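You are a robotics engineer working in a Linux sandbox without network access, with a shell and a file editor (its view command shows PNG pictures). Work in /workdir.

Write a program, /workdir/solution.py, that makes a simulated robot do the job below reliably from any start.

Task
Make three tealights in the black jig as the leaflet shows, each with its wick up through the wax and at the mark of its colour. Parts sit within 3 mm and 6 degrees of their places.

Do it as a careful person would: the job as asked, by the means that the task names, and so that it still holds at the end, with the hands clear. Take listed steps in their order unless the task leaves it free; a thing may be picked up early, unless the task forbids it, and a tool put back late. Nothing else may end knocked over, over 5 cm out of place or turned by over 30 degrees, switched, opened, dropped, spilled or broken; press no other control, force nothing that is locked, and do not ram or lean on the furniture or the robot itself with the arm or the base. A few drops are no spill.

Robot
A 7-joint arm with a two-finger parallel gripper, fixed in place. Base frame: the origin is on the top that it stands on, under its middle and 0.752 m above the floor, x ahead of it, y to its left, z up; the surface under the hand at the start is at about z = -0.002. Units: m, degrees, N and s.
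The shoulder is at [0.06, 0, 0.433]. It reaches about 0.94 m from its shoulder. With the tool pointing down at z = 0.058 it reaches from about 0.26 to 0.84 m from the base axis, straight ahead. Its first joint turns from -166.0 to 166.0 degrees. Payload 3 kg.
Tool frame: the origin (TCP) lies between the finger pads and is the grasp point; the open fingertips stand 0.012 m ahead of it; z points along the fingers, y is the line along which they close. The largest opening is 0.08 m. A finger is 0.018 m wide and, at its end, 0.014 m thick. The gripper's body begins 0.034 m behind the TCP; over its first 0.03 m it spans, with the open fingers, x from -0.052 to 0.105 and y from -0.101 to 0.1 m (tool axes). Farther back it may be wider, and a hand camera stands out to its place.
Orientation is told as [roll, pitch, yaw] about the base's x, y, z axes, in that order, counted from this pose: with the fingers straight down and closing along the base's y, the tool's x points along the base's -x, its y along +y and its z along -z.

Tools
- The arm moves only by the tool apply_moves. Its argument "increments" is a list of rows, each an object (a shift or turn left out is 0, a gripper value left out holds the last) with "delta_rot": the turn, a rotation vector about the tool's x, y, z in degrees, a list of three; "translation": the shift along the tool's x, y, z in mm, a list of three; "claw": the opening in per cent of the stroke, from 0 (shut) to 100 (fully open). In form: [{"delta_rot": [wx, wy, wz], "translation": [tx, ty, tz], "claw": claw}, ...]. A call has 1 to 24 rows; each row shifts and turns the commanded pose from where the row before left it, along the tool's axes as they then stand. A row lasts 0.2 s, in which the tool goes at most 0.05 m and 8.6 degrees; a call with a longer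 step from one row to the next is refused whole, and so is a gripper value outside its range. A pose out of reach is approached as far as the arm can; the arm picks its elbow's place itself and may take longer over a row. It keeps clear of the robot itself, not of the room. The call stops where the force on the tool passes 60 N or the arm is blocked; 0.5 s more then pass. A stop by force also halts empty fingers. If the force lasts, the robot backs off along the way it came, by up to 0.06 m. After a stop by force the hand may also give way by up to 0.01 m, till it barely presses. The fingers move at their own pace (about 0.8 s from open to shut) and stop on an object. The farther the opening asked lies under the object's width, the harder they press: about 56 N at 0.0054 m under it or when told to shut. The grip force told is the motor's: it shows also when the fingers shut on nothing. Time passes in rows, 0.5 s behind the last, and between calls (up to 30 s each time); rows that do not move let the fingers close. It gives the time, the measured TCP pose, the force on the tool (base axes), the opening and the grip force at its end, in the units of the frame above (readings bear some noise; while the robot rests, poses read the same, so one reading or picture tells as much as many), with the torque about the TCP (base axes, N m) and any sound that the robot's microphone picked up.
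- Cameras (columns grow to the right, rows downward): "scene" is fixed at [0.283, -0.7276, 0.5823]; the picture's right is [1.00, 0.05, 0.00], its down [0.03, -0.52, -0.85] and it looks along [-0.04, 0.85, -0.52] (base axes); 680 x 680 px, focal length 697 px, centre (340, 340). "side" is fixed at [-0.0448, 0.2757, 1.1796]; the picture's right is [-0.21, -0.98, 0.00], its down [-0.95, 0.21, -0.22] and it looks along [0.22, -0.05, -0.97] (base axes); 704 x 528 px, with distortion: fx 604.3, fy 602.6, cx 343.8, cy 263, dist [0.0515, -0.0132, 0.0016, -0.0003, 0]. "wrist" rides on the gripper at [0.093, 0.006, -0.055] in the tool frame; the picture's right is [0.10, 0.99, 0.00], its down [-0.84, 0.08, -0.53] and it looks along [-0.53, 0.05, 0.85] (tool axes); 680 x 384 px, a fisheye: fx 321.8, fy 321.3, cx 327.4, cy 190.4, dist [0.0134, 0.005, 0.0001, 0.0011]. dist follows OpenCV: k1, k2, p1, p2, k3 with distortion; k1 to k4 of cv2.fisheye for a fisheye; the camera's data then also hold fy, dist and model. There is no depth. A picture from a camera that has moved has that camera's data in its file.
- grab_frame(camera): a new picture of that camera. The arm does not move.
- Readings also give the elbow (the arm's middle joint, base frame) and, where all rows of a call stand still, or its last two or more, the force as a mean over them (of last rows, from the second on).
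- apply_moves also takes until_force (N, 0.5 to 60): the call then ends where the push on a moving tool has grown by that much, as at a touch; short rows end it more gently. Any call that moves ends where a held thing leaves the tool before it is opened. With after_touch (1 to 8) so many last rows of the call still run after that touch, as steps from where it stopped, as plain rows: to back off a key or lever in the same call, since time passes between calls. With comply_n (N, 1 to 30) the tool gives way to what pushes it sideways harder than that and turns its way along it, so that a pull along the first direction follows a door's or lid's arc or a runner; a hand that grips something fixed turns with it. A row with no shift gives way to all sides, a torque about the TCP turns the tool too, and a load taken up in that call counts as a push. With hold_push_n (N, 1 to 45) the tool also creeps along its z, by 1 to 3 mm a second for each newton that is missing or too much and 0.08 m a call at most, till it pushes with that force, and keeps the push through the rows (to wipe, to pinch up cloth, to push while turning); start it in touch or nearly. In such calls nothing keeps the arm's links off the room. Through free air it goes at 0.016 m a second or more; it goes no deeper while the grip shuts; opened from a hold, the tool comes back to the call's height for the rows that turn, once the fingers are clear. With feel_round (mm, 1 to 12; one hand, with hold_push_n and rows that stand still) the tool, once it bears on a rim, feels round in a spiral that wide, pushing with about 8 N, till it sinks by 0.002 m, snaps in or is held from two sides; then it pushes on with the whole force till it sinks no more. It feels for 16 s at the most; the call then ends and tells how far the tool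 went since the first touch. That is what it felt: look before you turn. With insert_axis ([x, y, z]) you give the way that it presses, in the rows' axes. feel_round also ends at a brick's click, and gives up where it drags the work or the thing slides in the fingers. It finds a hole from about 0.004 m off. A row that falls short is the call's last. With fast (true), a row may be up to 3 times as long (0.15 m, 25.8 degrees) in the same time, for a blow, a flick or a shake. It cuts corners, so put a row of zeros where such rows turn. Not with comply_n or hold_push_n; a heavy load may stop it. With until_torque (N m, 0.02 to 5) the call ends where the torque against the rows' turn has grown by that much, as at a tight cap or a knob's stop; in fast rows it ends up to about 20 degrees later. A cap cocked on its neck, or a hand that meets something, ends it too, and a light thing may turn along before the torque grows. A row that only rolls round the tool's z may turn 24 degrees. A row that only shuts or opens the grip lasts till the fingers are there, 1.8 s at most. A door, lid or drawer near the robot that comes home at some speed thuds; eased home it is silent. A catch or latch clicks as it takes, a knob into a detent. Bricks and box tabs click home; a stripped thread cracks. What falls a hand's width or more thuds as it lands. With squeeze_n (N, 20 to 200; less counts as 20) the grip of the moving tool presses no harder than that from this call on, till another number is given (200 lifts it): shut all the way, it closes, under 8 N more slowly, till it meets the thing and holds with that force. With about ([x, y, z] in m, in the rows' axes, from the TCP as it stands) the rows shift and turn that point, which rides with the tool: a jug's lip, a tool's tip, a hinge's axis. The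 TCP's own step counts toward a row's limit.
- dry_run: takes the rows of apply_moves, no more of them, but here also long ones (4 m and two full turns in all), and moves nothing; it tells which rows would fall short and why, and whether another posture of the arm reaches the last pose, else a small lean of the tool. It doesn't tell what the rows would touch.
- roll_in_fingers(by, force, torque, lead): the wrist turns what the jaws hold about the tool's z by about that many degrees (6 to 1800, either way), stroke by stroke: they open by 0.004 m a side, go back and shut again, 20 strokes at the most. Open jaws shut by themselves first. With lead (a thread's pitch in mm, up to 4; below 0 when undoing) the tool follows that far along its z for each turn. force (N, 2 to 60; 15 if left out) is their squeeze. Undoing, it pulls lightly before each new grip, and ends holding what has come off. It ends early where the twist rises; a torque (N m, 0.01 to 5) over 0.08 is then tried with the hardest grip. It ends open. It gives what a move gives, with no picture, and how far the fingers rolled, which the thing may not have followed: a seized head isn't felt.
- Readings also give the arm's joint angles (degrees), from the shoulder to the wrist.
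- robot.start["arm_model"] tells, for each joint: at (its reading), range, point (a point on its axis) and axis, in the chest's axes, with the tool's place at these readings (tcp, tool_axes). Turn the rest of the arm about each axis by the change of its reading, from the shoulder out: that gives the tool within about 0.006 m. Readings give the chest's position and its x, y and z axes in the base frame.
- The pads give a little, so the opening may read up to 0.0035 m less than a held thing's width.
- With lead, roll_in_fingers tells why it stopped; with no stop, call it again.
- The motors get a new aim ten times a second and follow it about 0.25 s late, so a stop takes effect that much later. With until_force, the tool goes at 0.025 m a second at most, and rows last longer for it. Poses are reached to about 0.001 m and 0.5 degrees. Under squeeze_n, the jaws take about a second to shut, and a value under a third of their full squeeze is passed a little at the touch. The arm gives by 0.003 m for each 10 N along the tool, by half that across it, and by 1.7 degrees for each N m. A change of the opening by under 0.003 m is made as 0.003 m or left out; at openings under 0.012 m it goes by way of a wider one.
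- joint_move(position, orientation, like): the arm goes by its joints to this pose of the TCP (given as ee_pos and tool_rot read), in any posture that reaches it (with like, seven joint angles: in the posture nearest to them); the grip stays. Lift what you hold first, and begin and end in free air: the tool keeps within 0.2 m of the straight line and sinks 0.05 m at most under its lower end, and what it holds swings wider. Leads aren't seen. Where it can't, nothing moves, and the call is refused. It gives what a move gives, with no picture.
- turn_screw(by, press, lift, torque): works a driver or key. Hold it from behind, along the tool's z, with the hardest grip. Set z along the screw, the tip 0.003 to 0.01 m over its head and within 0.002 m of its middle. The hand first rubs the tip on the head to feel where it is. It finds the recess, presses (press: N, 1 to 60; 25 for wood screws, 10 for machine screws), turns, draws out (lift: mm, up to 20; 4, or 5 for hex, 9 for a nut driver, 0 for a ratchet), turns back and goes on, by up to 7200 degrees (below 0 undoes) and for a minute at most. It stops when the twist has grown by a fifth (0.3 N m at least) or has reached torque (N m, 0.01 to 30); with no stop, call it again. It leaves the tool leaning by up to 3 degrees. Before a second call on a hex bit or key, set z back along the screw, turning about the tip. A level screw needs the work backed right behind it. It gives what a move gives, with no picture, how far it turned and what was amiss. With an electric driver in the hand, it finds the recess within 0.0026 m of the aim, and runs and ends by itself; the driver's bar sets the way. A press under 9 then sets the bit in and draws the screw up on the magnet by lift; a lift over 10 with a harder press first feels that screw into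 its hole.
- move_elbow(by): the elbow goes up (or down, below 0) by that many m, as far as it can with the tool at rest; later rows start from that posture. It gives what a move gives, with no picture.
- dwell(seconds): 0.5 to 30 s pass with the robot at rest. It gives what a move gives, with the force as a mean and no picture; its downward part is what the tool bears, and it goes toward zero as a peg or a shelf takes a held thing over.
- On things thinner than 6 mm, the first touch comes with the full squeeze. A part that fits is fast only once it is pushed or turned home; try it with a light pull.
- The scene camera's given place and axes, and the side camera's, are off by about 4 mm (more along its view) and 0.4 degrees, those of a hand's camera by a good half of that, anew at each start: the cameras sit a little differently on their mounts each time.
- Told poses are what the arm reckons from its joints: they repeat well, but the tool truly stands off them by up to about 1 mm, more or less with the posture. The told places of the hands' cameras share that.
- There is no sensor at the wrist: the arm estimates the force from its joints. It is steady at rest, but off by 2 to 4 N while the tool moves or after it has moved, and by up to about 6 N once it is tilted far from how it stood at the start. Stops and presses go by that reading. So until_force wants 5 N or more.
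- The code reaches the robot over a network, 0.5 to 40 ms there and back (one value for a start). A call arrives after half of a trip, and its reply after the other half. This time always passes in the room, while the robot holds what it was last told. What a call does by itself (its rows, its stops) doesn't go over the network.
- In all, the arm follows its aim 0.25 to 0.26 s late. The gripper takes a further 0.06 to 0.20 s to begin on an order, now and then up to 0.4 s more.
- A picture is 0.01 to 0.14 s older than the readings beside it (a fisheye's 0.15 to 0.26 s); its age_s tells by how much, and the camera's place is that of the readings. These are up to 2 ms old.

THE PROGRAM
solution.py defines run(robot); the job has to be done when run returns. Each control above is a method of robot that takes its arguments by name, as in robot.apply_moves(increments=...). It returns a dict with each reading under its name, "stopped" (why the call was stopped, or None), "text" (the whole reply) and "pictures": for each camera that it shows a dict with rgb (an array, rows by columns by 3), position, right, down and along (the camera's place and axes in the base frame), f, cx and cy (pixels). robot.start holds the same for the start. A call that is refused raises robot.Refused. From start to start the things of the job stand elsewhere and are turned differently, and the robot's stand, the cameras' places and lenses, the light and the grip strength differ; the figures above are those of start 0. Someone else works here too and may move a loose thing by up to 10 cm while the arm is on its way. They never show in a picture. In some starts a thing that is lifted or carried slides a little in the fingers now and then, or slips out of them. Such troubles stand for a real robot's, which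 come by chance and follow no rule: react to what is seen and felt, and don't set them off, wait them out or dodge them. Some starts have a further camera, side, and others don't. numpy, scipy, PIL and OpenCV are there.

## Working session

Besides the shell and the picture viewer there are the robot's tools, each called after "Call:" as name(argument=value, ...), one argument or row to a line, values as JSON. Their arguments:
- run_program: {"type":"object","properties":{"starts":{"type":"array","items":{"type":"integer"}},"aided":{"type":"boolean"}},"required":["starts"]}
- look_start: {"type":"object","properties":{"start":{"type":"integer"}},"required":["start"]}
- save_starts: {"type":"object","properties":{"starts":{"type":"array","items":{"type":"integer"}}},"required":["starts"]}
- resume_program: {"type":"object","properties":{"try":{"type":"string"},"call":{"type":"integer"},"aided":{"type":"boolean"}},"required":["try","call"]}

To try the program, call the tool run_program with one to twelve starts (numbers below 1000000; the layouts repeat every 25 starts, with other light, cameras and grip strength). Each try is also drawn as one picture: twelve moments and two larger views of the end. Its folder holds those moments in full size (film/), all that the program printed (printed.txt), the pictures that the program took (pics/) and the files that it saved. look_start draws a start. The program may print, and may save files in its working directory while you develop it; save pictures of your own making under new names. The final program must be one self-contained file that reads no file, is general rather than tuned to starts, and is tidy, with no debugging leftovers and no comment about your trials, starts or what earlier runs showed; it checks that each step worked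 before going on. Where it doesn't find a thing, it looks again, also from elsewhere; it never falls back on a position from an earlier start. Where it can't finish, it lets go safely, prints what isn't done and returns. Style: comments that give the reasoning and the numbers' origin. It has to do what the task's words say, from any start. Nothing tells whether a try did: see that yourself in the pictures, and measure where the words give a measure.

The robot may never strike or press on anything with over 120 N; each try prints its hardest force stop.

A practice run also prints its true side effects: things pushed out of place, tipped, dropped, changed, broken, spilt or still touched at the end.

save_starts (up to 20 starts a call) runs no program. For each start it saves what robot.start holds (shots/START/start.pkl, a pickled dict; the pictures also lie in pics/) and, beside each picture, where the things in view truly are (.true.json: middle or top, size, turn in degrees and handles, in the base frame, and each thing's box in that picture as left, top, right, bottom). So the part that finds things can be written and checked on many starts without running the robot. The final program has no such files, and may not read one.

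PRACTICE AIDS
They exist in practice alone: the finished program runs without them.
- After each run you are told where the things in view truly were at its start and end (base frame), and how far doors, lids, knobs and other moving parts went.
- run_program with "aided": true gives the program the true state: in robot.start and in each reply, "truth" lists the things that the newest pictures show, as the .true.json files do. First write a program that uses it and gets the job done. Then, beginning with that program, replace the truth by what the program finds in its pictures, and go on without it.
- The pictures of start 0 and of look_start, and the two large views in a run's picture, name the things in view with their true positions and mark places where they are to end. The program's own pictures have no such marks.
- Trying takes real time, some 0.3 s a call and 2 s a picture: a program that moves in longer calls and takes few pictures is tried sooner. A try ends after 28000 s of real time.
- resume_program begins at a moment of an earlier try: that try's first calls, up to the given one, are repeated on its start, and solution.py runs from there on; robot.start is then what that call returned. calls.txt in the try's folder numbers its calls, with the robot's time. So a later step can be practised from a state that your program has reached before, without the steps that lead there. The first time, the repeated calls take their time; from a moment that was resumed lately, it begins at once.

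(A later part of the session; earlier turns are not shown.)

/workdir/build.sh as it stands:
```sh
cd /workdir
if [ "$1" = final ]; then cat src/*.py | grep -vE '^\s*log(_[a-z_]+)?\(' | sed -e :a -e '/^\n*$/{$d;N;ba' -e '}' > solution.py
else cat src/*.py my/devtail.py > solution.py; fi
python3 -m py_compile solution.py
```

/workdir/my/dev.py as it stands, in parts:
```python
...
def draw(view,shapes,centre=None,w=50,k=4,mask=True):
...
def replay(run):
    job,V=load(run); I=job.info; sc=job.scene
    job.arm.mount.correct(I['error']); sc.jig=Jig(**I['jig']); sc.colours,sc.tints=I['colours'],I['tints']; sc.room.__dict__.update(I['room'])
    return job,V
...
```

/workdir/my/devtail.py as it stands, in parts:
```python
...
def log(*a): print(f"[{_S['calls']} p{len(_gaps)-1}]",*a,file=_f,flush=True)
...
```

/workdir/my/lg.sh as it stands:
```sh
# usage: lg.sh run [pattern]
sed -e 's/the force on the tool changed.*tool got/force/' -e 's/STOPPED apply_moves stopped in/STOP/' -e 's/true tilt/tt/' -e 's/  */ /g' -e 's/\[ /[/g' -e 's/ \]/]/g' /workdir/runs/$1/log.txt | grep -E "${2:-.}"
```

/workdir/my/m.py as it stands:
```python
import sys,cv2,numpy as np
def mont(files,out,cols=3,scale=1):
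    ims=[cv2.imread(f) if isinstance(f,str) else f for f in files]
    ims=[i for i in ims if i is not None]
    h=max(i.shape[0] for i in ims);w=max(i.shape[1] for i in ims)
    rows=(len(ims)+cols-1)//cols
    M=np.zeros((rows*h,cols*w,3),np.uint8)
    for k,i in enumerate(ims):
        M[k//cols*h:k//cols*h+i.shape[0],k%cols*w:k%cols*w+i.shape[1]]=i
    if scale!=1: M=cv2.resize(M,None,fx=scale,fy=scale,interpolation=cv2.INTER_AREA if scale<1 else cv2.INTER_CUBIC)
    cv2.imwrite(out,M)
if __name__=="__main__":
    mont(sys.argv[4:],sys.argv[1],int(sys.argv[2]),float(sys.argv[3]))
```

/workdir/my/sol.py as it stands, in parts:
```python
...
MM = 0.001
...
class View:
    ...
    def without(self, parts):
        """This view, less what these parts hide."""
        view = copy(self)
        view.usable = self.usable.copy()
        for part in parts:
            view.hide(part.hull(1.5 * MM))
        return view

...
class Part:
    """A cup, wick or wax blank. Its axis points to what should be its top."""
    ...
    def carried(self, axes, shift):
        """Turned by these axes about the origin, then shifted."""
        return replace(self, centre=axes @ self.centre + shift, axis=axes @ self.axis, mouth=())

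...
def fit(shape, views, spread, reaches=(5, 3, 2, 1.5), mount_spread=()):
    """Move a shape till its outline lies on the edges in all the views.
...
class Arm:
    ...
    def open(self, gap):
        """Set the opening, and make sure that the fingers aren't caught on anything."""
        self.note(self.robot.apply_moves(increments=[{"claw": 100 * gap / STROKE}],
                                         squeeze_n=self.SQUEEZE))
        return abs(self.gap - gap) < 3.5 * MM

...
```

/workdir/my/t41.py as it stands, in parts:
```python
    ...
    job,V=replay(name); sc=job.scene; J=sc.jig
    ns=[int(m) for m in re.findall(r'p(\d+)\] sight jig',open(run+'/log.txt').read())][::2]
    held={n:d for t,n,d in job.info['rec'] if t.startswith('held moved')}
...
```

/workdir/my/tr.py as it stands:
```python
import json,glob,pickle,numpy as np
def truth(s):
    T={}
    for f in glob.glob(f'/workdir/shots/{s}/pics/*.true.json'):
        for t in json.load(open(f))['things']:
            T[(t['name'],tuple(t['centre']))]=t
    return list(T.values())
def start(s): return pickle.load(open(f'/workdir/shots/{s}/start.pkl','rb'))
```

```bash
cd /workdir && grep " cup " /tmp/chk.txt | sed -E 's/.* m([0-9.]+) ev.*/\1 &/' | sort -n | sed -n '10,22p' | cut -c1-110;  grep " wick " /tmp/chk.txt | sed -E 's/.* m([0-9.]+) ev.*/\1 &/' | sort -n | awk '$1>0.06' | head -12 | cut -c1-110; grep -E "(red|green|yellow) wax " /tmp/chk.txt | sed -E 's/.* m([0-9.]+) ev.*/\1 &/' | sort -n | head -6 | cut -c1-110; python3 - <<'E'
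import re,numpy as np
R=[]
for l in open('/tmp/chk.txt'):
    m=re.search(r'off \[(.*?)\] (.*?) \[.*tilt (\S+) m(\S+)',l)
    off=np.array(m[1].split(),float)
    if float(m[4])>.3 and m[2]!='wax': R.append((max(np.linalg.norm(off)/2.8,float(m[3])/5.5),l.strip()[:150]))
for e,l in sorted(R)[-16:]: print(round(e,2),l)
E
```

```text
0.61 025_start207 [404 p135] check 1 off [-0.1 -0.9 -0.2] cup [304.8 375.9 15.7] tilt 2.1 m0.61 ev44 
0.62 029_start222 [427 p143] check 1 off [0.7 -0.2 -0.5] cup [348.3 213.8 22.2] tilt 2.3 m0.62 ev44 
0.62 033_start302 [400 p135] check 1 off [0.6 0.1 -0.5] cup [195.6 472.3 21.7] tilt 1.3 m0.62 ev46 
0.63 033_start302 [394 p132] check 0 off [0.4 0.1 -0.6] cup [140.9 435.7 21.4] tilt 0.8 m0.63 ev46 
0.64 024_start123 [585 p193] check 1 off [-0.1 -0.4 -0.] cup [215.8 -123.7 22.2] tilt 0.5 m0.64 ev48 
0.64 029_start214 [444 p143] check 2 off [0.7 0.9 -0.8] cup [187.6 151.2 20.5] tilt 3.3 m0.64 ev51 
0.64 033_start302 [350 p119] check 1 off [1. 0.5 -0.2] cup [195.7 472.5 22.3] tilt 1.8 m0.64 ev48 
0.65 024_start204 [413 p125] check 2 off [0.3 -0.2 0.1] cup [281.8 -283.5 22.6] tilt 0.3 m0.65 ev48 
0.65 025_start207 [357 p119] check 1 off [0.7 -0.9 -0.6] cup [305.6 375.9 15.4] tilt 2.4 m0.65 ev48 
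0.65 029_start217 [390 p135] check 1 off [-1.1 -0.5 -0.9] cup [258.7 337.7 19.6] tilt 4.2 m0.65 ev47 
0.65 029_start222 [376 p127] check 1 off [0.6 -0.4 -0.2] cup [348.8 213.7 23.4] tilt 0.5 m0.65 ev48 
0.66 024_start123 [531 p176] check 1 off [0. 0.1 1.5] cup [216.1 -122.4 23.6] tilt 4.1 m0.66 ev50 
0.66 024_start204 [427 p131] check 1 off [-0.2 0.1 1.4] cup [274.4 -216.2 24.1] tilt 2.8 m0.66 ev52 
0.42 029_start212 [382 p127] check 2 off [1.8 1.3 -0.3] wick [324.8 221.8 34.1] tilt 2.0 m0.42 ev4 
0.44 023_start116 [248 p86] check 0 off [-0.1 -0.8 0.5] wick [223.4 -278. 31.4] tilt 1.3 m0.44 ev8 
0.44 025_start210 [284 p92] check 1 off [0.1 -0.3 -0.] wick [339.6 309. 32.4] tilt 1.4 m0.44 ev8 
0.44 025_start210 [317 p102] check 2 off [1. 0.4 0.8] wick [308.3 248.5 32.7] tilt 1.0 m0.44 ev9 
0.45 025_start205 [266 p90] check 1 off [0.5 0.6 0.] wick [322.4 220.1 32.] tilt 2.3 m0.45 ev8 
0.45 033_start306 [275 p98] check 2 off [-0.5 0.1 -0.5] wick [353.5 436.8 29.6] tilt 1.5 m0.45 ev8 
0.46 029_start214 [270 p91] check 1 off [1.3 0.1 1.1] wick [254.7 119.5 32.] tilt 1.5 m0.46 ev10 
0.47 025_start100 [300 p101] check 2 off [0.9 0.3 1.] wick [190.8 221.5 37.] tilt 1.3 m0.47 ev10 
0.47 025_start211 [251 p90] check 1 off [0.2 0.3 -0.6] wick [464.4 -27.8 27.5] tilt 1.6 m0.47 ev9 
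0.47 029_start221 [327 p108] check 2 off [0.6 0.6 1.] wick [463.8 333. 32.9] tilt 1.0 m0.47 ev11 
0.47 032_start1 [562 p216] check 2 off [-0.2 -0.5 0.5] wick [493.1 268.8 35.2] tilt 0.6 m0.47 ev6 ERR [-1.9 -0
0.47 033_start308 [290 p100] check 2 off [-0.1 0.5 0.1] wick [410.6 -57.6 28.3] tilt 1.6 m0.47 ev11 
0.27 025_start211 [318 p110] check 0 off [0.7 0.6 12.5] red wax [429.3 29.2 33.1] tilt 2.2 m0.27 ev2 
0.62 024_start204 [413 p125] check 2 off [-0.5 0.1 0.5] green wax [281.3 -283.4 24.] tilt 0.2 m0.62 ev31 
0.64 024_start108 [394 p133] check 2 off [0.2 0.8 0.2] green wax [409.2 -56.5 20.1] tilt 1.6 m0.64 ev36 
0.64 029_start212 [325 p109] check 0 off [0.3 0.7 0.4] red wax [303.1 78.4 26.8] tilt 2.1 m0.64 ev35 
0.65 032_start16 [669 p245] check 0 off [-0.1 0.3 0.2] red wax [229.7 -272.5 24.] tilt 0.1 m0.65 ev34 ERR [0.7
0.65 033_start306 [399 p137] check 2 off [0. 0.5 -0.1] green wax [353.9 436.5 23.] tilt 1.9 m0.65 ev34 
0.76 033_start307 [362 p119] check 1 off [0.8 0.5 1.9] wick [304.9 377.8 26.] tilt 0.8 m0.79 ev16
0.76 025_start208 [381 p130] check 2 off [-0.7 -0.9 1.8] wick [410. -58.5 29.6] tilt 1.1 m0.76 ev15
0.76 029_start214 [425 p134] check 2 off [-1.4 0.2 1.6] wick [185.7 150.2 32.1] tilt 0.2 m0.71 ev11
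0.76 029_start217 [390 p135] check 1 off [-1.1 -0.5 -0.9] cup [258.7 337.7 19.6] tilt 4.2 m0.65 ev47
0.76 024_start113 [441 p143] check 1 off [-1.1 0.9 1.6] wick [456.9 112.8 30.1] tilt 0.4 m0.73 ev13
0.77 033_start300 [457 p153] check 1 off [1.1 1.1 1.5] wick [323.2 274.2 37.5] tilt 0.7 m0.80 ev15
0.79 032_start1 [442 p173] check 0 off [0.6 0.7 2.] wick [374.3 339.7 36.5] tilt 1.5 m0.54 ev9 ERR [0.3 -0.3 0.5] tt 0
0.79 029_start214 [438 p140] check 1 off [1.4 0.2 1.7] wick [254.7 119.1 32.6] tilt 0.4 m0.77 ev14
0.8 029_start214 [444 p143] check 2 off [-1.1 -1.1 1.6] wick [185.9 149.7 32.3] tilt 0.6 m0.79 ev15
0.8 029_start212 [382 p127] check 2 off [1.8 1.3 -0.3] wick [324.8 221.8 34.1] tilt 2.0 m0.42 ev4
0.81 024_start108 [406 p139] check 1 off [1.3 0.5 1.8] wick [369.4 2.6 30.2] tilt 0.6 m0.74 ev12
0.85 033_start308 [399 p136] check 1 off [-0.9 0.9 2.] wick [369.9 4.3 30.5] tilt 0.1 m0.75 ev15
0.87 023_start121 [467 p154] check 2 off [-1.3 1.4 1.5] wick [462.8 332.3 33.6] tilt 0.7 m0.82 ev15
0.89 029_start214 [431 p137] check 0 off [-1.3 1.3 1.7] wick [318.8 87.9 32.6] tilt 0.3 m0.83 ev15
0.9 029_start214 [343 p111] check 0 off [-0.4 1.6 1.9] wick [319.1 88.4 32.8] tilt 0.8 m0.84 ev16
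1.28 032_start13 [620 p223] check 2 off [0.1 -0.8 3.5] wick [457.4 183. 31.8] tilt 0.5 m0.66 ev12 ERR [-0.6 -1. 2.8] tt 0
```

```bash
cd /workdir && sh build.sh
```

```text
(no output)
```

Call:
run_program(
  starts=[311,312,313,314,315,316,317,318,319,320,321,323],
)

```text
start 311: the program ran to its end; ended at 612 s after 437 calls; force stops 0; side effects: none; picture: runs/034_start311/film.png
truly, at the start (base frame, m): wicking jig middle [0.458, -0.032, 0.006], turned -58.0 degrees; steel candle cup middle [0.534, 0.302, 0.005], turned 156.0 degrees; waxed wick middle [0.532, 0.224, 0.024], turned -92.0 degrees; red wax blank middle [0.274, -0.106, 0.015], turned 21.0 degrees; steel candle cup middle [0.648, 0.209, 0.017], turned 180.0 degrees; waxed wick middle [0.694, 0.109, 0.024], turned 104.0 degrees; yellow wax blank middle [0.725, 0.153, 0.015], turned 44.0 degrees; steel candle cup middle [0.23, -0.236, 0.017], turned -121.0 degrees; waxed wick middle [0.631, 0.007, 0.024], turned 46.0 degrees; green wax blank middle [0.307, -0.303, 0.015], turned -170.0 degrees; cup and wick board middle [0.622, 0.153, 0.0], turned -138.0 degrees
truly, at the end (base frame, m): wicking jig middle [0.458, -0.032, 0.006], turned -58.0 degrees; steel candle cup middle [0.5, -0.085, 0.02], turned -159.0 degrees; waxed wick middle [0.464, -0.028, 0.029], turned -18.0 degrees; red wax blank middle [0.428, 0.027, 0.021], turned 121.0 degrees; steel candle cup middle [0.464, -0.028, 0.02], turned -89.0 degrees; waxed wick middle [0.5, -0.084, 0.029], turned 89.0 degrees; yellow wax blank middle [0.463, -0.028, 0.021], turned 158.0 degrees; steel candle cup middle [0.429, 0.028, 0.02], turned -92.0 degrees; waxed wick middle [0.429, 0.028, 0.029],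 turned 75.0 degrees; green wax blank middle [0.499, -0.084, 0.021], turned -150.0 degrees; yellow t-shirt middle [0.637, -0.193, 0.04], its own corners (two of the hem, then the upper outer ends) [[0.598, -0.094, -0.004], [0.608, -0.129, -0.004], [0.541, -0.152, 0.025], [0.552, -0.143, -0.002]], the middle of its top edge [0.663, -0.25, 0.073], 12% lying open; cup and wick board middle [0.622, 0.153, 0.0], turned -138.0 degrees
Pocket 2: the wax slipped out of the fingers.
All three tealights are made.

start 312: the program ran to its end; ended at 629 s after 421 calls; force stops 0; side effects: none; picture: runs/034_start312/film.png
truly, at the start (base frame, m): wicking jig middle [0.321, 0.148, 0.011], turned 82.0 degrees; steel candle cup middle [0.194, 0.529, 0.022], turned 101.0 degrees; waxed wick middle [0.124, 0.382, 0.019], turned -112.0 degrees; red wax blank middle [0.433, -0.184, 0.021], turned -41.0 degrees; steel candle cup middle [0.234, 0.467, 0.022], turned -174.0 degrees; waxed wick middle [0.269, 0.386, 0.03], turned 55.0 degrees; yellow wax blank middle [0.249, -0.128, 0.021], turned 16.0 degrees; steel candle cup middle [0.363, 0.469, 0.022], turned -43.0 degrees; waxed wick middle [0.341, 0.374, 0.03], turned -83.0 degrees; green wax blank middle [0.443, -0.054, 0.021], turned -106.0 degrees; yellow t-shirt middle [0.563, 0.256, 0.044], its own corners (two of the hem, then the upper outer ends) [[0.463, 0.291, 0.0], [0.495, 0.275, 0.0], [0.469, 0.21, 0.029], [0.469, 0.224, 0.002]], the middle of its top edge [0.623, 0.238, 0.077], 12% lying open; tealight leaflet middle [0.589, -0.117, 0.131], turned -87.0 degrees; wax blank board middle [0.331, -0.123, 0.004], turned -91.0 degrees
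truly, at the end (base frame, m): wicking jig middle [0.321, 0.148, 0.011], turned 82.0 degrees; steel candle cup middle [0.304, 0.077, 0.026], turned 54.0 degrees; waxed wick middle [0.323, 0.22, 0.036], turned -36.0 degrees; red wax blank middle [0.304, 0.078, 0.027], turned 155.0 degrees; steel candle cup middle [0.313, 0.149, 0.026], turned -6.0 degrees; waxed wick middle [0.313, 0.149, 0.036], turned -154.0 degrees; yellow wax blank middle [0.313, 0.149, 0.027], turned 45.0 degrees; steel candle cup middle [0.323, 0.22, 0.026], turned 77.0 degrees; waxed wick middle [0.305, 0.078, 0.036], turned -99.0 degrees; green wax blank middle [0.323, 0.221, 0.027], turned 15.0 degrees; yellow t-shirt middle [0.563, 0.256, 0.044], its own corners (two of the hem, then the upper outer ends) [[0.463, 0.291, 0.0], [0.495, 0.275, 0.0], [0.469, 0.21, 0.029], [0.469, 0.224, 0.002]], the middle of its top edge [0.623, 0.238, 0.077], 12% lying open
All three tealights are made.

start 313: the program ran to its end; ended at 627 s after 433 calls; force stops 0; side effects: none; picture: runs/034_start313/film.png
truly, at the start (base frame, m): wicking jig middle [0.467, 0.112, 0.005], turned 90.0 degrees; steel candle cup middle [0.632, 0.384, 0.004], turned -64.0 degrees; waxed wick middle [0.565, 0.303, 0.012], turned 178.0 degrees; red wax blank middle [0.764, 0.121, 0.013], turned -8.0 degrees; steel candle cup middle [0.257, -0.056, 0.015], turned 19.0 degrees; waxed wick middle [0.769, 0.251, 0.023], turned -59.0 degrees; yellow wax blank middle [0.353, -0.22, 0.013], turned 176.0 degrees; steel candle cup middle [0.787, 0.351, 0.015], turned 21.0 degrees; waxed wick middle [0.697, 0.174, 0.023], turned 55.0 degrees; green wax blank middle [0.352, -0.064, 0.013], turned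 -107.0 degrees; tealight leaflet middle [0.445, -0.344, 0.124], turned -139.0 degrees; wax blank board middle [0.307, -0.102, -0.003], turned -133.0 degrees
truly, at the end (base frame, m): wicking jig middle [0.467, 0.111, 0.005], turned 90.0 degrees; steel candle cup middle [0.458, 0.184, 0.02], turned 112.0 degrees; waxed wick middle [0.458, 0.184, 0.029], turned -16.0 degrees; red wax blank middle [0.459, 0.038, 0.021], turned -178.0 degrees; steel candle cup middle [0.459, 0.038, 0.02], turned 66.0 degrees; waxed wick middle [0.459, 0.112, 0.029], turned 104.0 degrees; yellow wax blank middle [0.459, 0.111, 0.021], turned 57.0 degrees; steel candle cup middle [0.458, 0.111, 0.02], turned -175.0 degrees; waxed wick middle [0.459, 0.038, 0.029], turned -66.0 degrees; green wax blank middle [0.458, 0.185, 0.021], turned -32.0 degrees; mould half middle [0.65, 0.05, 0.044], turned -18.0 degrees; wax blank board middle [0.307, -0.102, -0.003], turned -133.0 degrees
Pocket 3: the fingers missed the wax.
All three tealights are made.

start 314: the program ran to its end; ended at 666 s after 448 calls; force stops 0; side effects: none; picture: runs/034_start314/film.png
truly, at the start (base frame, m): wicking jig middle [0.258, 0.126, 0.007], turned 154.0 degrees; steel candle cup middle [0.264, 0.36, 0.017], turned -9.0 degrees; waxed wick middle [0.188, 0.371, 0.014], turned -87.0 degrees; red wax blank middle [0.434, 0.5, 0.016], turned -55.0 degrees; steel candle cup middle [0.171, -0.204, 0.017], turned -97.0 degrees; waxed wick middle [0.382, 0.436, 0.026], turned 127.0 degrees; yellow wax blank middle [0.26, -0.097, 0.016], turned -17.0 degrees; steel candle cup middle [0.338, -0.213, 0.017], turned -49.0 degrees; waxed wick middle [0.416, 0.309, 0.026],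 turned -142.0 degrees; green wax blank middle [0.339, 0.463, 0.016], turned -2.0 degrees; cup and wick board middle [0.34, 0.406, -0.001], turned -91.0 degrees; mould half middle [0.068, 0.554, 0.044], turned 61.0 degrees; mould half middle [0.628, 0.356, 0.044], turned 46.0 degrees
truly, at the end (base frame, m): wicking jig middle [0.258, 0.126, 0.007], turned 154.0 degrees; steel candle cup middle [0.188, 0.15, 0.022], turned -71.0 degrees; waxed wick middle [0.188, 0.149, 0.032], turned -161.0 degrees; red wax blank middle [0.321, 0.087, 0.023], turned -177.0 degrees; steel candle cup middle [0.254, 0.119, 0.022], turned 0.0 degrees; waxed wick middle [0.254, 0.119, 0.032], turned 128.0 degrees; yellow wax blank middle [0.254, 0.119, 0.023], turned 58.0 degrees; steel candle cup middle [0.321, 0.086, 0.022], turned -65.0 degrees; waxed wick middle [0.321, 0.087, 0.032], turned 141.0 degrees; green wax blank middle [0.188, 0.15, 0.023], turned -51.0 degrees; yellow t-shirt middle [0.58, 0.133, 0.039], its own corners (two of the hem, then the upper outer ends) [[0.488, 0.186, -0.005], [0.516, 0.165, -0.005], [0.479, 0.105, 0.024], [0.482, 0.118, -0.003]], the middle of its top edge [0.635, 0.105, 0.072], 12% lying open; cup and wick board middle [0.34, 0.406, -0.001], turned -91.0 degrees; mould half middle [0.628, 0.356, 0.044], turned 46.0 degrees
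Pocket 1: the wax slipped out of the fingers.
All three tealights are made.

start 315: the program ran to its end; ended at 601 s after 420 calls; force stops 0; side effects: none; picture: runs/034_start315/film.png
truly, at the start (base frame, m): wicking jig middle [0.33, 0.473, 0.009], turned -178.0 degrees; steel candle cup middle [0.239, 0.106, 0.019], turned 101.0 degrees; waxed wick middle [0.199, 0.574, 0.027], turned 90.0 degrees; red wax blank middle [0.34, 0.228, 0.018], turned 112.0 degrees; steel candle cup middle [0.275, 0.585, 0.019], turned 172.0 degrees; waxed wick middle [0.29, 0.781, 0.027], turned 99.0 degrees; yellow wax blank middle [0.298, 0.264, 0.018], turned 123.0 degrees; steel candle cup middle [0.365, 0.555, 0.019], turned 100.0 degrees; waxed wick middle [0.433, 0.613, 0.027], turned -33.0 degrees; green wax blank middle [0.192, 0.779, 0.018], turned 123.0 degrees; cup and wick board middle [0.306, 0.684, 0.003], turned -91.0 degrees; yellow t-shirt middle [0.578, 0.475, 0.043], its own corners (two of the hem, then the upper outer ends) [[0.48, 0.517, -0.001], [0.511, 0.499, -0.001], [0.481, 0.435, 0.028], [0.482, 0.449, 0.001]], the middle of its top edge [0.636, 0.453, 0.076], 12% lying open
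truly, at the end (base frame, m): wicking jig middle [0.33, 0.473, 0.009], turned -178.0 degrees; steel candle cup middle [0.263, 0.463, 0.023], turned 129.0 degrees; waxed wick middle [0.263, 0.463, 0.032], turned 166.0 degrees; red wax blank middle [0.396, 0.468, 0.024], turned -22.0 degrees; steel candle cup middle [0.396, 0.468, 0.023], turned -6.0 degrees; waxed wick middle [0.329, 0.465, 0.032], turned 88.0 degrees; yellow wax blank middle [0.329, 0.465, 0.024], turned -42.0 degrees; steel candle cup middle [0.33, 0.465, 0.023], turned -1.0 degrees; waxed wick middle [0.396, 0.468, 0.032], turned -168.0 degrees; green wax blank middle [0.263, 0.463, 0.024], turned 106.0 degrees; wax blank board middle [0.299, 0.156, 0.003], turned -94.0 degrees
All three tealights are made.

start 316: the program ran to its end; ended at 687 s after 488 calls; force stops 0; side effects: none; picture: runs/034_start316/film.png
truly, at the start (base frame, m): wicking jig middle [0.183, -0.221, 0.008], turned 133.0 degrees; steel candle cup middle [0.352, 0.06, 0.019], turned -81.0 degrees; waxed wick middle [0.27, 0.063, 0.016], turned 82.0 degrees; red wax blank middle [-0.082, -0.312, 0.017], turned -169.0 degrees; steel candle cup middle [0.146, -0.337, 0.019], turned 102.0 degrees; waxed wick middle [0.477, 0.039, 0.026], turned -158.0 degrees; yellow wax blank middle [0.562, -0.042, 0.017], turned -77.0 degrees; steel candle cup middle [0.404, -0.049, 0.019], turned -87.0 degrees; waxed wick middle [0.428, -0.132, 0.026], turned -87.0 degrees; green wax blank middle [-0.06, -0.445, 0.017], turned -112.0 degrees; yellow t-shirt middle [0.461, -0.347, 0.042], its own corners (two of the hem, then the upper outer ends) [[0.425, -0.247, -0.002], [0.433, -0.282, -0.002], [0.366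, -0.303, 0.027], [0.377, -0.295, 0.0]], the middle of its top edge [0.485, -0.405, 0.075], 12% lying open; cup and wick board middle [0.459, -0.015, 0.002], turned -139.0 degrees; mould half middle [0.766, -0.13, 0.047], turned 157.0 degrees
truly, at the end (base frame, m): wicking jig middle [0.267, -0.171, 0.008], turned 111.0 degrees; steel candle cup middle [0.285, -0.237, 0.023], turned 176.0 degrees; red wax blank middle [0.286, -0.237, 0.023], turned 152.0 degrees; steel candle cup middle [0.235, -0.11, 0.023], turned 178.0 degrees; waxed wick middle [0.26, -0.173, 0.032], turned -176.0 degrees; yellow wax blank middle [0.26, -0.173, 0.023], turned 88.0 degrees; steel candle cup middle [0.26, -0.173, 0.023], turned -92.0 degrees; waxed wick middle [0.286, -0.237, 0.032], turned -163.0 degrees; green wax blank middle [0.234, -0.11, 0.023], turned -52.0 degrees; yellow t-shirt middle [0.461, -0.347, 0.042], its own corners (two of the hem, then the upper outer ends) [[0.425, -0.247, -0.002], [0.433, -0.282, -0.002], [0.366, -0.303, 0.027], [0.377, -0.295, 0.0]], the middle of its top edge [0.485, -0.405, 0.075], 12% lying open; cup and wick board middle [0.459, -0.015, 0.002], turned -139.0 degrees
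All three tealights are made.

start 317: the program ran to its end; ended at 567 s after 413 calls; force stops 0; side effects: none; picture: runs/034_start317/film.png
truly, at the start (base frame, m): wicking jig middle [0.26, 0.33, 0.007], turned 3.0 degrees; steel candle cup middle [0.18, 0.71, 0.018], turned -50.0 degrees; waxed wick middle [0.115, 0.549, 0.014], turned -88.0 degrees; red wax blank middle [0.384, 0.583, 0.016], turned -16.0 degrees; steel candle cup middle [0.365, 0.71, 0.018], turned 127.0 degrees; waxed wick middle [0.25, 0.665, 0.025], turned -166.0 degrees; yellow wax blank middle [0.365, 0.054, 0.016], turned -11.0 degrees; steel candle cup middle [0.244, 0.175, 0.018], turned -175.0 degrees; waxed wick middle [0.274, 0.592, 0.025], turned 9.0 degrees; green wax blank middle [0.274, 0.01, 0.016], turned -12.0 degrees; mould half middle [-0.011, 0.75, 0.041], turned 57.0 degrees; cup and wick board middle [0.276, 0.616, 0.001], turned -86.0 degrees
truly, at the end (base frame, m): wicking jig middle [0.26, 0.33, 0.007], turned 3.0 degrees; steel candle cup middle [0.259, 0.338, 0.021], turned -35.0 degrees; waxed wick middle [0.259, 0.337, 0.03], turned -29.0 degrees; red wax blank middle [0.193, 0.334, 0.022], turned 135.0 degrees; steel candle cup middle [0.326, 0.341, 0.021], turned -73.0 degrees; waxed wick middle [0.325, 0.341, 0.03], turned -150.0 degrees; yellow wax blank middle [0.259, 0.338, 0.022], turned -29.0 degrees; steel candle cup middle [0.193, 0.334, 0.021], turned -96.0 degrees; waxed wick middle [0.194, 0.334, 0.03], turned 104.0 degrees; green wax blank middle [0.326, 0.341, 0.022], turned 32.0 degrees; wax blank board middle [0.303, 0.069, 0.001], turned -87.0 degrees
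Pocket 2: the cup has been moved.
All three tealights are made.

start 318: the program ran to its end; ended at 553 s after 403 calls; force stops 0; side effects: none; picture: runs/034_start318/film.png
truly, at the start (base frame, m): wicking jig middle [0.289, 0.388, 0.009], turned -31.0 degrees; steel candle cup middle [0.328, 0.083, 0.02], turned -48.0 degrees; waxed wick middle [0.126, 0.539, 0.016], turned 153.0 degrees; red wax blank middle [0.226, 0.178, 0.018], turned 161.0 degrees; steel candle cup middle [0.236, 0.598, 0.02], turned 119.0 degrees; waxed wick middle [0.265, 0.636, 0.027], turned 69.0 degrees; yellow wax blank middle [0.282, 0.753, 0.018], turned -31.0 degrees; steel candle cup middle [0.428, 0.566, 0.02], turned -90.0 degrees; waxed wick middle [0.358, 0.586, 0.027], turned -167.0 degrees; green wax blank middle [0.279, -0.042, 0.018], turned 75.0 degrees; cup and wick board middle [0.301, 0.636, 0.002], turned -90.0 degrees
truly, at the end (base frame, m): wicking jig middle [0.289, 0.388, 0.009], turned -31.0 degrees; steel candle cup middle [0.292, 0.394, 0.023], turned -2.0 degrees; waxed wick middle [0.352, 0.359, 0.032], turned 77.0 degrees; red wax blank middle [0.233, 0.429, 0.024], turned -154.0 degrees; steel candle cup middle [0.234, 0.429, 0.023], turned -120.0 degrees; waxed wick middle [0.291, 0.394, 0.032], turned 69.0 degrees; yellow wax blank middle [0.292, 0.394, 0.024], turned 149.0 degrees; steel candle cup middle [0.351, 0.36, 0.023], turned -166.0 degrees; waxed wick middle [0.233, 0.429, 0.032], turned 149.0 degrees; green wax blank middle [0.351, 0.359, 0.024], turned 120.0 degrees
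All three tealights are made.

start 319: the program ran to its end; ended at 553 s after 408 calls; force stops 0; side effects: none; picture: runs/034_start319/film.png
truly, at the start (base frame, m): wicking jig middle [0.496, 0.156, 0.005], turned -36.0 degrees; steel candle cup middle [0.573, 0.473, 0.004], turned 168.0 degrees; waxed wick middle [0.278, 0.015, 0.023], turned 83.0 degrees; red wax blank middle [0.69, 0.451, 0.014], turned -135.0 degrees; steel candle cup middle [0.723, 0.204, 0.015], turned 59.0 degrees; waxed wick middle [0.394, -0.012, 0.023], turned -129.0 degrees; yellow wax blank middle [0.755, 0.35, 0.014], turned -175.0 degrees; steel candle cup middle [0.432, -0.04, 0.015], turned -36.0 degrees; waxed wick middle [0.756, 0.234, 0.023], turned 72.0 degrees; green wax blank middle [0.663, 0.31, 0.014], turned -63.0 degrees; cup and wick board middle [0.333, -0.033, -0.002], turned -131.0 degrees; yellow t-shirt middle [0.757, -0.007, 0.039], its own corners (two of the hem, then the upper outer ends) [[0.71, 0.088, -0.006], [0.722, 0.055, -0.006], [0.657, 0.026, 0.023], [0.667, 0.036, -0.003]], the middle of its top edge [0.787, -0.061, 0.071], 12% lying open; tealight leaflet middle [0.509, -0.299, 0.125], turned -131.0 degrees
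truly, at the end (base frame, m): wicking jig middle [0.496, 0.156, 0.005], turned -36.0 degrees; steel candle cup middle [0.555, 0.122, 0.019], turned 107.0 degrees; waxed wick middle [0.555, 0.122, 0.028], turned 99.0 degrees; red wax blank middle [0.446, 0.201, 0.02], turned 150.0 degrees; steel candle cup middle [0.5, 0.162, 0.019], turned 59.0 degrees; waxed wick middle [0.446, 0.201, 0.028], turned -9.0 degrees; yellow wax blank middle [0.5, 0.161, 0.02], turned 50.0 degrees; steel candle cup middle [0.446, 0.201, 0.019], turned 45.0 degrees; waxed wick middle [0.5, 0.162, 0.028], turned -2.0 degrees; green wax blank middle [0.555, 0.122, 0.02], turned 177.0 degrees; cup and wick board middle [0.333, -0.033, -0.002], turned -131.0 degrees
All three tealights are made.

start 320: the program ran to its end; ended at 587 s after 424 calls; force stops 0; side effects: none; picture: runs/034_start320/film.png
truly, at the start (base frame, m): wicking jig middle [0.299, 0.349, 0.002], turned 3.0 degrees; steel candle cup middle [0.215, 0.019, 0.012], turned 99.0 degrees; waxed wick middle [0.101, 0.548, 0.009], turned -40.0 degrees; red wax blank middle [0.352, 0.774, 0.011], turned 98.0 degrees; steel candle cup middle [0.34, 0.573, 0.002], turned -167.0 degrees; waxed wick middle [0.23, 0.767, 0.02], turned 125.0 degrees; yellow wax blank middle [0.171, 0.718, 0.011], turned 56.0 degrees; steel candle cup middle [0.361, 0.135, 0.012], turned -160.0 degrees; waxed wick middle [0.283, 0.706, 0.02], turned -69.0 degrees; green wax blank middle [0.211, 0.197, 0.011], turned 69.0 degrees; cup and wick board middle [0.218, 0.72, -0.004], turned -108.0 degrees
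truly, at the end (base frame, m): wicking jig middle [0.299, 0.349, 0.002], turned 2.0 degrees; steel candle cup middle [0.234, 0.354, 0.016], turned 156.0 degrees; waxed wick middle [0.365, 0.359, 0.025], turned -10.0 degrees; red wax blank middle [0.234, 0.354, 0.017], turned -38.0 degrees; steel candle cup middle [0.364, 0.359, 0.016], turned -153.0 degrees; waxed wick middle [0.299, 0.357, 0.025], turned -11.0 degrees; yellow wax blank middle [0.3, 0.356, 0.017], turned -49.0 degrees; steel candle cup middle [0.299, 0.356, 0.016], turned -81.0 degrees; waxed wick middle [0.234, 0.354, 0.025], turned -54.0 degrees; green wax blank middle [0.365, 0.359, 0.017], turned -111.0 degrees; wax blank board middle [0.262, 0.106, -0.004], turned -88.0 degrees; tealight leaflet middle [0.531, 0.084, 0.123], turned -88.0 degrees; yellow t-shirt middle [0.519, 0.465, 0.036], its own corners (two of the hem, then the upper outer ends) [[0.42, 0.503, -0.008], [0.452, 0.486, -0.008], [0.423, 0.422, 0.021], [0.424, 0.435, -0.006]], the middle of its top edge [0.578, 0.445, 0.069], 12% lying open
All three tealights are made.

start 321: the program ran to its end; ended at 721 s after 507 calls; force stops 0; side effects: none; picture: runs/034_start321/film.png
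truly, at the start (base frame, m): wicking jig middle [0.394, 0.358, 0.008], turned -28.0 degrees; steel candle cup middle [0.287, 0.549, 0.017], turned 92.0 degrees; waxed wick middle [0.219, 0.67, -0.001], turned 84.0 degrees; red wax blank middle [0.337, 0.227, 0.016], turned 56.0 degrees; steel candle cup middle [0.288, 0.247, 0.017], turned 20.0 degrees; waxed wick middle [0.365, 0.633, 0.026], turned 56.0 degrees; yellow wax blank middle [0.406, 0.727, 0.016], turned 32.0 degrees; steel candle cup middle [0.46, 0.719, 0.017], turned 155.0 degrees; waxed wick middle [0.446, 0.548, 0.026], turned 161.0 degrees; green wax blank middle [0.403, 0.174, 0.016], turned -141.0 degrees; tealight leaflet middle [0.594, 0.071, 0.127], turned -95.0 degrees; wax blank board middle [0.317, 0.122, 0.0], turned -101.0 degrees; yellow t-shirt middle [0.637, 0.412, 0.04], its own corners (two of the hem, then the upper outer ends) [[0.545, 0.464, -0.004], [0.574, 0.443, -0.004], [0.536, 0.383, 0.025], [0.539, 0.397, -0.002]], the middle of its top edge [0.693, 0.384, 0.073], 12% lying open
truly, at the end (base frame, m): wicking jig middle [0.394, 0.358, 0.008], turned -28.0 degrees; steel candle cup middle [0.398, 0.365, 0.023], turned 75.0 degrees; waxed wick middle [0.463, 0.332, 0.032], turned -57.0 degrees; red wax blank middle [0.334, 0.399, 0.024], turned 116.0 degrees; steel candle cup middle [0.333, 0.399, 0.023], turned 101.0 degrees; waxed wick middle [0.334, 0.399, 0.032], turned 126.0 degrees; yellow wax blank middle [0.398, 0.365, 0.024], turned -105.0 degrees; steel candle cup middle [0.463, 0.332, 0.023], turned 138.0 degrees; waxed wick middle [0.398, 0.365, 0.032], turned -5.0 degrees; green wax blank middle [0.462, 0.331, 0.024], turned 86.0 degrees; wax blank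 board middle [0.317, 0.122, 0.0], turned -101.0 degrees; tealight leaflet middle [0.594, 0.071, 0.127], turned -95.0 degrees
Pocket 1: the wick slipped out of the fingers.
Pocket 2: the wax has been moved.
All three tealights are made.

start 323: the program ran to its end; ended at 606 s after 416 calls; force stops 0; side effects: none; picture: runs/034_start323/film.png
truly, at the start (base frame, m): wicking jig middle [0.322, -0.108, 0.009], turned 118.0 degrees; steel candle cup middle [0.174, -0.249, 0.019], turned 8.0 degrees; waxed wick middle [0.32, 0.173, 0.027], turned -84.0 degrees; red wax blank middle [0.552, 0.204, 0.018], turned 165.0 degrees; steel candle cup middle [0.028, -0.331, 0.019], turned 96.0 degrees; waxed wick middle [0.431, 0.176, 0.027], turned 175.0 degrees; yellow wax blank middle [0.438, 0.27, 0.018], turned -91.0 degrees; steel candle cup middle [0.573, 0.151, 0.019], turned -152.0 degrees; waxed wick middle [0.548, -0.01, 0.016], turned -24.0 degrees; green wax blank middle [0.059, -0.215, 0.018], turned -110.0 degrees; cup and wick board middle [0.461, 0.146, 0.003], turned -129.0 degrees
truly, at the end (base frame, m): wicking jig middle [0.322, -0.108, 0.009], turned 118.0 degrees; steel candle cup middle [0.315, -0.112, 0.023], turned 69.0 degrees; red wax blank middle [0.345, -0.17, 0.024], turned 150.0 degrees; steel candle cup middle [0.284, -0.054, 0.023], turned 176.0 degrees; yellow wax blank middle [0.315, -0.111, 0.024], turned 44.0 degrees; steel candle cup middle [0.346, -0.17, 0.023], turned -144.0 degrees; waxed wick middle [0.346, -0.17, 0.032], turned 127.0 degrees; green wax blank middle [0.284, -0.054, 0.024], turned -34.0 degrees; yellow t-shirt middle [0.527, -0.232, 0.043], its own corners (two of the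 hem, then the upper outer ends) [[0.48, -0.137, -0.001], [0.492, -0.171, -0.001], [0.427, -0.199, 0.028], [0.437, -0.189, 0.001]], the middle of its top edge [0.557, -0.287, 0.076], 12% lying open
All three tealights are made.
```

```bash
cd /workdir && for s in 311 313 314 317 321; do echo == $s; sh my/lg.sh 034_start$s | grep -v -E '\] (b|jig_in|update|==)' | grep -B4 -A1 TROUBLE | cut -c1-140; done; cat > my/t42.py <<'E'
import sys,glob,os,cv2,numpy as np
ims=[]
for run in sys.argv[1:]:
    F=sorted(glob.glob(f'/workdir/runs/{run}/pics/*_wrist.png'),key=lambda f:int(os.path.basename(f).split('_')[0]))
    im=cv2.imread(F[-5])[20:330,90:570].copy(); cv2.putText(im,run[9:],(5,20),0,.7,(255,255,255),2); ims.append(im)
while len(ims)%3 and len(ims)>3: ims.append(0*ims[0])
n=min(3,len(ims))
cv2.imwrite('/workdir/my/a.png',np.vstack([np.hstack(ims[i:i+n]) for i in range(0,len(ims),n)]))
E
python3 my/t42.py 034_start316 034_start323
```

```text
== 311
[331 p114] gap 32.800000000000004 34.11052692533106 [-0.5 -0.5 -0.4]
[333 p115] held moved [-0.1 -0.1 0.2] 0.0 yellow wax [724.1 152.6 59.8] tilt 0.2 m0.83 ev56 
[333 p115] insert pose [464.6 -27.2 85.] [30. -0. 0.] [-4. 28. 0. 150. 0. 2. -34.] cost 0.14
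[334 p115] STOPPED joint_move the held thing left the tool; the commanded pose is now the measured one [0.1, -0.1, 0.3]
[334 p115] TROUBLE the wax slipped out of the fingers
[341 p118] check 1 off [0.2 0.4 0.2] cup [464.5 -27.9 19.5] tilt 0.1 m0.84 ev71 
== 313
[414 p137] grip green wax [458. 183.8 23.4] tilt 0.7 m0.69 ev43 
[414 p137] grip pose [457.8 183.8 82.8] [29.4 -0.3 -0.6] [26. 30. -1. 144. -1. 5. -4.] cost 0.19
[418 p138] pre green wax [457.6 183.9 23.6] tilt 0.7 m0.58 ev29 
[421 p138] gap 39.9 37.47980968068159 [-0.2 -0.4 -0.6]
[423 p138] TROUBLE the fingers missed the wax
[430 p141] check 2 off [-0. 0. -0.6] cup [458.7 184.1 18.7] tilt 0.6 m0.81 ev76 
== 314
[311 p101] gap 37.0 37.98248052833681 [-0.2 -0.9 -1.2]
[313 p102] held moved [0.2 -0. 0.2] 0.4 red wax [434.4 500.6 59.7] tilt 0.3 m0.81 ev64 
[313 p102] insert pose [320.5 87.1 92.4] [-45. 7.2 -0.] [-4. 23. 18. 170. 6. -7. 51.] cost 0.67
[314 p102] STOPPED joint_move the held thing left the tool; the commanded pose is now the measured one [0.2, 0.3, -0.3]
[314 p102] TROUBLE the wax slipped out of the fingers
[322 p105] check 0 off [-0.1 0.5 0.3] cup [320.5 87.4 20.9] tilt 0.4 m0.89 ev87 
== 317
[115 p49] check 0 off [0.1 0.3 0.3] cup [192.4 334.8 20.4] tilt 0.1 m0.90 ev79 
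[122 p52] grip cup [365.6 711. 18.3] tilt 0.2 m0.52 ev71 
[122 p52] grip pose [365.1 710.7 77.3] [-151.3 7.3 -0.1] [69. 69. -3. 63. -3. 42. -138.] cost 0.11
[125 p53] pre cup [365.2 711.5 18.3] tilt 0.2 m0.05 ev-28 
[125 p53] TROUBLE the cup has been moved
[132 p56] grip cup [178.7 710.2 16.7] tilt 0.0 m0.78 ev91 
== 321
[204 p74] gap 1.9 2.7165599277290364 [0.5 -0.5 0.1]
[206 p75] held moved [0.1 0.3 0.1] -0.0 wick [364.8 632.5 72.4] tilt 0.2 m0.86 ev38 
[206 p75] insert pose [334.2 399.6 109.2] [105. 0.1 0.] [56. 29. -0. 137. -0. 14. -49.] cost 0.03
[207 p75] STOPPED joint_move the held thing left the tool; the commanded pose is now the measured one [1.5, 0.3, 1.0]
[207 p75] TROUBLE the wick slipped out of the fingers
[214 p78] check 0 off [0.1 -0.4 0.3] cup [333.6 399.7 23.2] tilt 0.3 m0.88 ev84 
--
[386 p126] check 0 off [0. -0.2 0.4] red wax [334.1 399.4 24.] tilt 0.4 m0.80 ev52 
[392 p129] grip yellow wax [407.5 727.8 16.7] tilt 0.0 m0.86 ev96 
[392 p129] grip pose [406.8 726.7 78.] [-120. 15. -0.] [65. 72. -1. 60. -1. 33. -174.] cost 0.20
[396 p130] pre yellow wax [407.5 727.1 16.7] tilt 0.0 m0.08 ev-26 
[396 p130] TROUBLE the wax has been moved
[420 p140] grip yellow wax [442.6 678. 17.] tilt 0.0 m0.87 ev98 
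```

View /workdir/my/a.png

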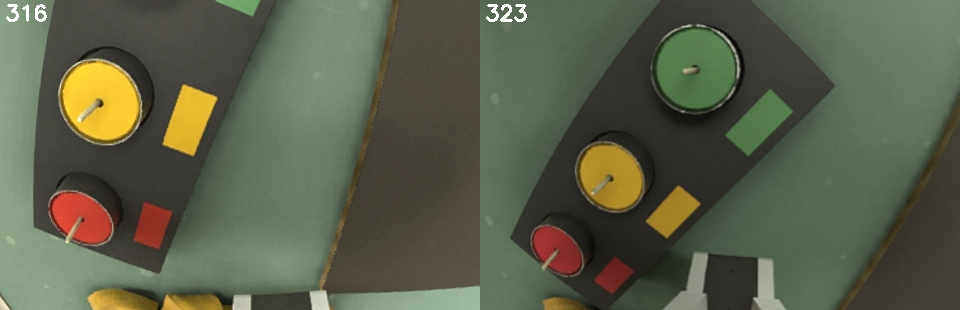

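```bash
cd /workdir && sh my/lg.sh 034_start313 'p1(3[3-9]|4[01])\]' | grep -v -E '\] (b|update|==)' | cut -c1-140; cat > my/t13.py <<'E'
from dev import *
job,V=replay('034_start313'); sc=job.scene
rows=[]
for ns in ((135,136,137),(139,140,141)):
    P=[Part(**d) for t,n,d in job.info['rec'] if t.startswith('check') and n==ns[-1]]
    rows.append(np.hstack([draw(V[n],[],P[0].centre,55,3,False) for n in ns]))
cv2.imwrite('/workdir/my/a.png',np.vstack(rows))
E
cd my && python3 t13.py
```

```text
[408 p134] jig_in 3 [-0.1 0.5 0.4] 0.85 True
[408 p134] jig_in 1 [-0.1 -0.2 0.1] 0.87 True
[408 p134] jig_in 1 [0.4 -0. -0.2] 0.8 True
[408 p134] jig_in 1 [-0.1 0.2 0.1] 0.88 True
[408 p134] check 1 off [0.6 -0.2 -0.3] cup [459.5 111.1 19.1] tilt 1.9 m0.74 ev66 
[408 p134] check 1 off [0.1 0.4 0.6] wick [459.1 111.4 29.4] tilt 0.5 m0.77 ev14 
[408 p134] check 1 off [-0.3 0.1 0.4] yellow wax [458.8 111.2 20.8] tilt 0.3 m0.78 ev50 
[414 p137] jig_in 3 [0.2 0.3 -0.3] 0.9 True
[414 p137] jig_in 1 [-0.2 0.2 -0.2] 0.92 True
[414 p137] jig_in 1 [-0.4 1.9 1.1] 0.61 True
[414 p137] jig_in 1 [-0.3 0.4 -0.] 0.88 True
[414 p137] check 2 off [-0.2 -0.5 1.8] cup [458.4 184.1 20.9] tilt 0.2 m0.79 ev74 
[414 p137] check 2 off [0.2 -1.2 2.5] wick [458.6 182.9 30.9] tilt 1.7 m0.46 ev6 
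[414 p137] check 2 off [-0.4 -0.3 3.3] green wax [458. 183.8 23.4] tilt 0.7 m0.69 ev43 
[414 p137] grip green wax [458. 183.8 23.4] tilt 0.7 m0.69 ev43 
[414 p137] grip pose [457.8 183.8 82.8] [29.4 -0.3 -0.6] [26. 30. -1. 144. -1. 5. -4.] cost 0.19
[418 p138] pre green wax [457.6 183.9 23.6] tilt 0.7 m0.58 ev29 
[421 p138] gap 39.9 37.47980968068159 [-0.2 -0.4 -0.6]
[423 p138] TROUBLE the fingers missed the wax
[430 p141] jig_in 3 [0.1 -0.5 0.2] 0.92 True
[430 p141] jig_in 1 [-0.4 0.1 0.1] 0.93 True
[430 p141] jig_in 1 [0.3 -0.7 -0.6] 0.9 True
[430 p141] jig_in 1 [0.2 0.4 0.4] 0.89 True
[430 p141] check 2 off [-0. 0. -0.6] cup [458.7 184.1 18.7] tilt 0.6 m0.81 ev76 
[430 p141] check 2 off [-0.2 -0.2 1.5] wick [458.6 183.8 30.1] tilt 0.4 m0.72 ev13 
[430 p141] check 2 off [-0.4 0.7 0.3] green wax [458.4 184.7 20.5] tilt 0.2 m0.76 ev47 
[433 p141] cpu 176.96558646
```

View /workdir/my/a.png

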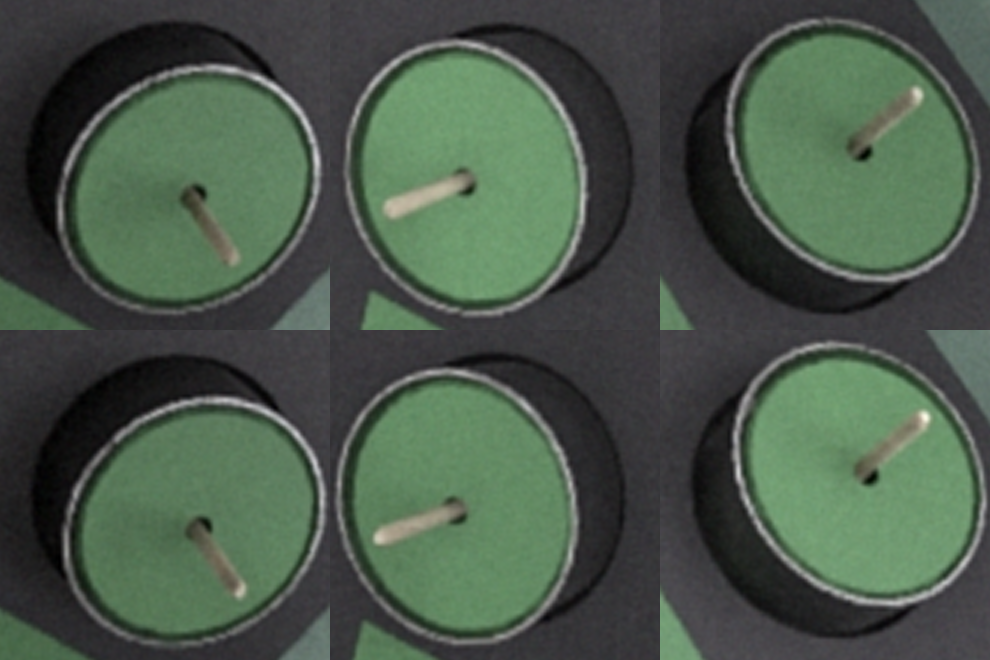

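```bash
cd /workdir && cat > my/t43.py <<'E'
from dev import *
R=[]
for run in sorted(glob.glob('/workdir/runs/03[34]_*')):
    name=os.path.basename(run)
    job,V=replay(name); sc=job.scene; J=sc.jig
    L=open(run+'/log.txt').read()
    ns=sorted({int(m) for m in re.findall(r'p(\d+)\] jig_in 1',L)}|{int(m)-k for m in re.findall(r'p(\d+)\] jig_in 3',L) for k in range(3)})
    held={n:d for t,n,d in job.info['rec'] if t.startswith('held moved')}
    for n in ns:
        v=V[n]
        st={}
        for t,m,d in job.info['rec']:
            if t.startswith('check') and m<=n+2 and d['match']>.3: st[t[:7],d['kind']]=Part(**d)
        P=list(st.values())
        for m in (n,n-1):
            if m in held:
                w=V[m]; P.append(Part(**held[m]).carried(w.tool.T,-w.tool.T@w.tcp).carried(v.tool,v.tcp)); break
        v=v.without(P)
        sp=[2*MM,2*MM,.7*MM,.01,0]
        a=fit(J,[v],sp,(7,5,3,2,1.5)); b=fit(J,[v],sp,(3,2,1.5)); c=fit(a,[v],sp,(5,3,2,1.5))
        R.append((name,n,a.match,b.match,c.match,np.linalg.norm(a.centre-b.centre)*1e3,np.linalg.norm(a.centre-J.centre)*1e3,np.linalg.norm(b.centre-J.centre)*1e3))
print(len(R))
for r in sorted(R,key=lambda r:-abs(r[2]-r[3]))[:25]: print(r[:2],np.round(r[2:],2))
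print(np.percentile([max(r[2:4]) for r in R],[0,.1,1,5,50]))
E
cd my && time python3 t43.py
```

```text
1313
('033_start307', 78) [0.94 0.3  0.94 1.44 1.68 0.77]
('034_start313', 116) [0.93 0.31 0.93 2.25 2.49 1.11]
('033_start306', 86) [0.91 0.32 0.91 2.83 2.24 1.74]
('033_start303', 107) [0.84 0.27 0.85 2.79 2.86 0.16]
('033_start303', 134) [0.91 0.33 0.9  2.31 3.82 1.94]
('033_start303', 77) [0.82 0.27 0.83 2.78 3.33 0.97]
('034_start316', 85) [0.79 0.27 0.78 3.84 3.15 1.11]
('034_start312', 57) [0.78 0.29 0.78 1.69 1.52 0.9 ]
('033_start303', 68) [0.85 0.39 0.87 4.17 2.71 1.91]
('033_start303', 126) [0.83 0.45 0.83 1.86 1.1  1.61]
('033_start303', 125) [0.82 0.44 0.81 1.07 1.14 0.65]
('034_start311', 128) [0.86 0.58 0.86 3.01 2.15 1.07]
('033_start301', 44) [0.81 0.54 0.81 0.18 1.87 1.75]
('034_start320', 78) [0.52 0.77 0.55 3.56 2.55 1.51]
('034_start320', 131) [0.54 0.78 0.59 4.19 3.16 1.34]
('034_start320', 47) [0.51 0.72 0.51 3.41 3.25 1.38]
('034_start319', 78) [0.8  0.91 0.83 2.88 2.03 0.95]
('034_start314', 64) [0.77 0.65 0.77 0.07 1.02 1.02]
('033_start308', 131) [0.86 0.81 0.86 2.09 2.56 1.96]
('034_start312', 49) [0.67 0.71 0.67 0.29 1.33 1.08]
('034_start320', 97) [0.82 0.8  0.83 0.14 0.81 0.69]
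('033_start302', 48) [0.84 0.82 0.82 0.05 1.15 1.14]
('034_start318', 46) [0.79 0.81 0.8  0.05 1.3  1.31]
('033_start303', 97) [0.89 0.91 0.9  0.07 1.52 1.57]
('033_start302', 47) [0.83 0.85 0.86 0.01 1.24 1.24]
[0.706 0.717 0.764 0.798 0.867]
real	1m17.725s
user	1m16.054s
sys	0m0.521s
```

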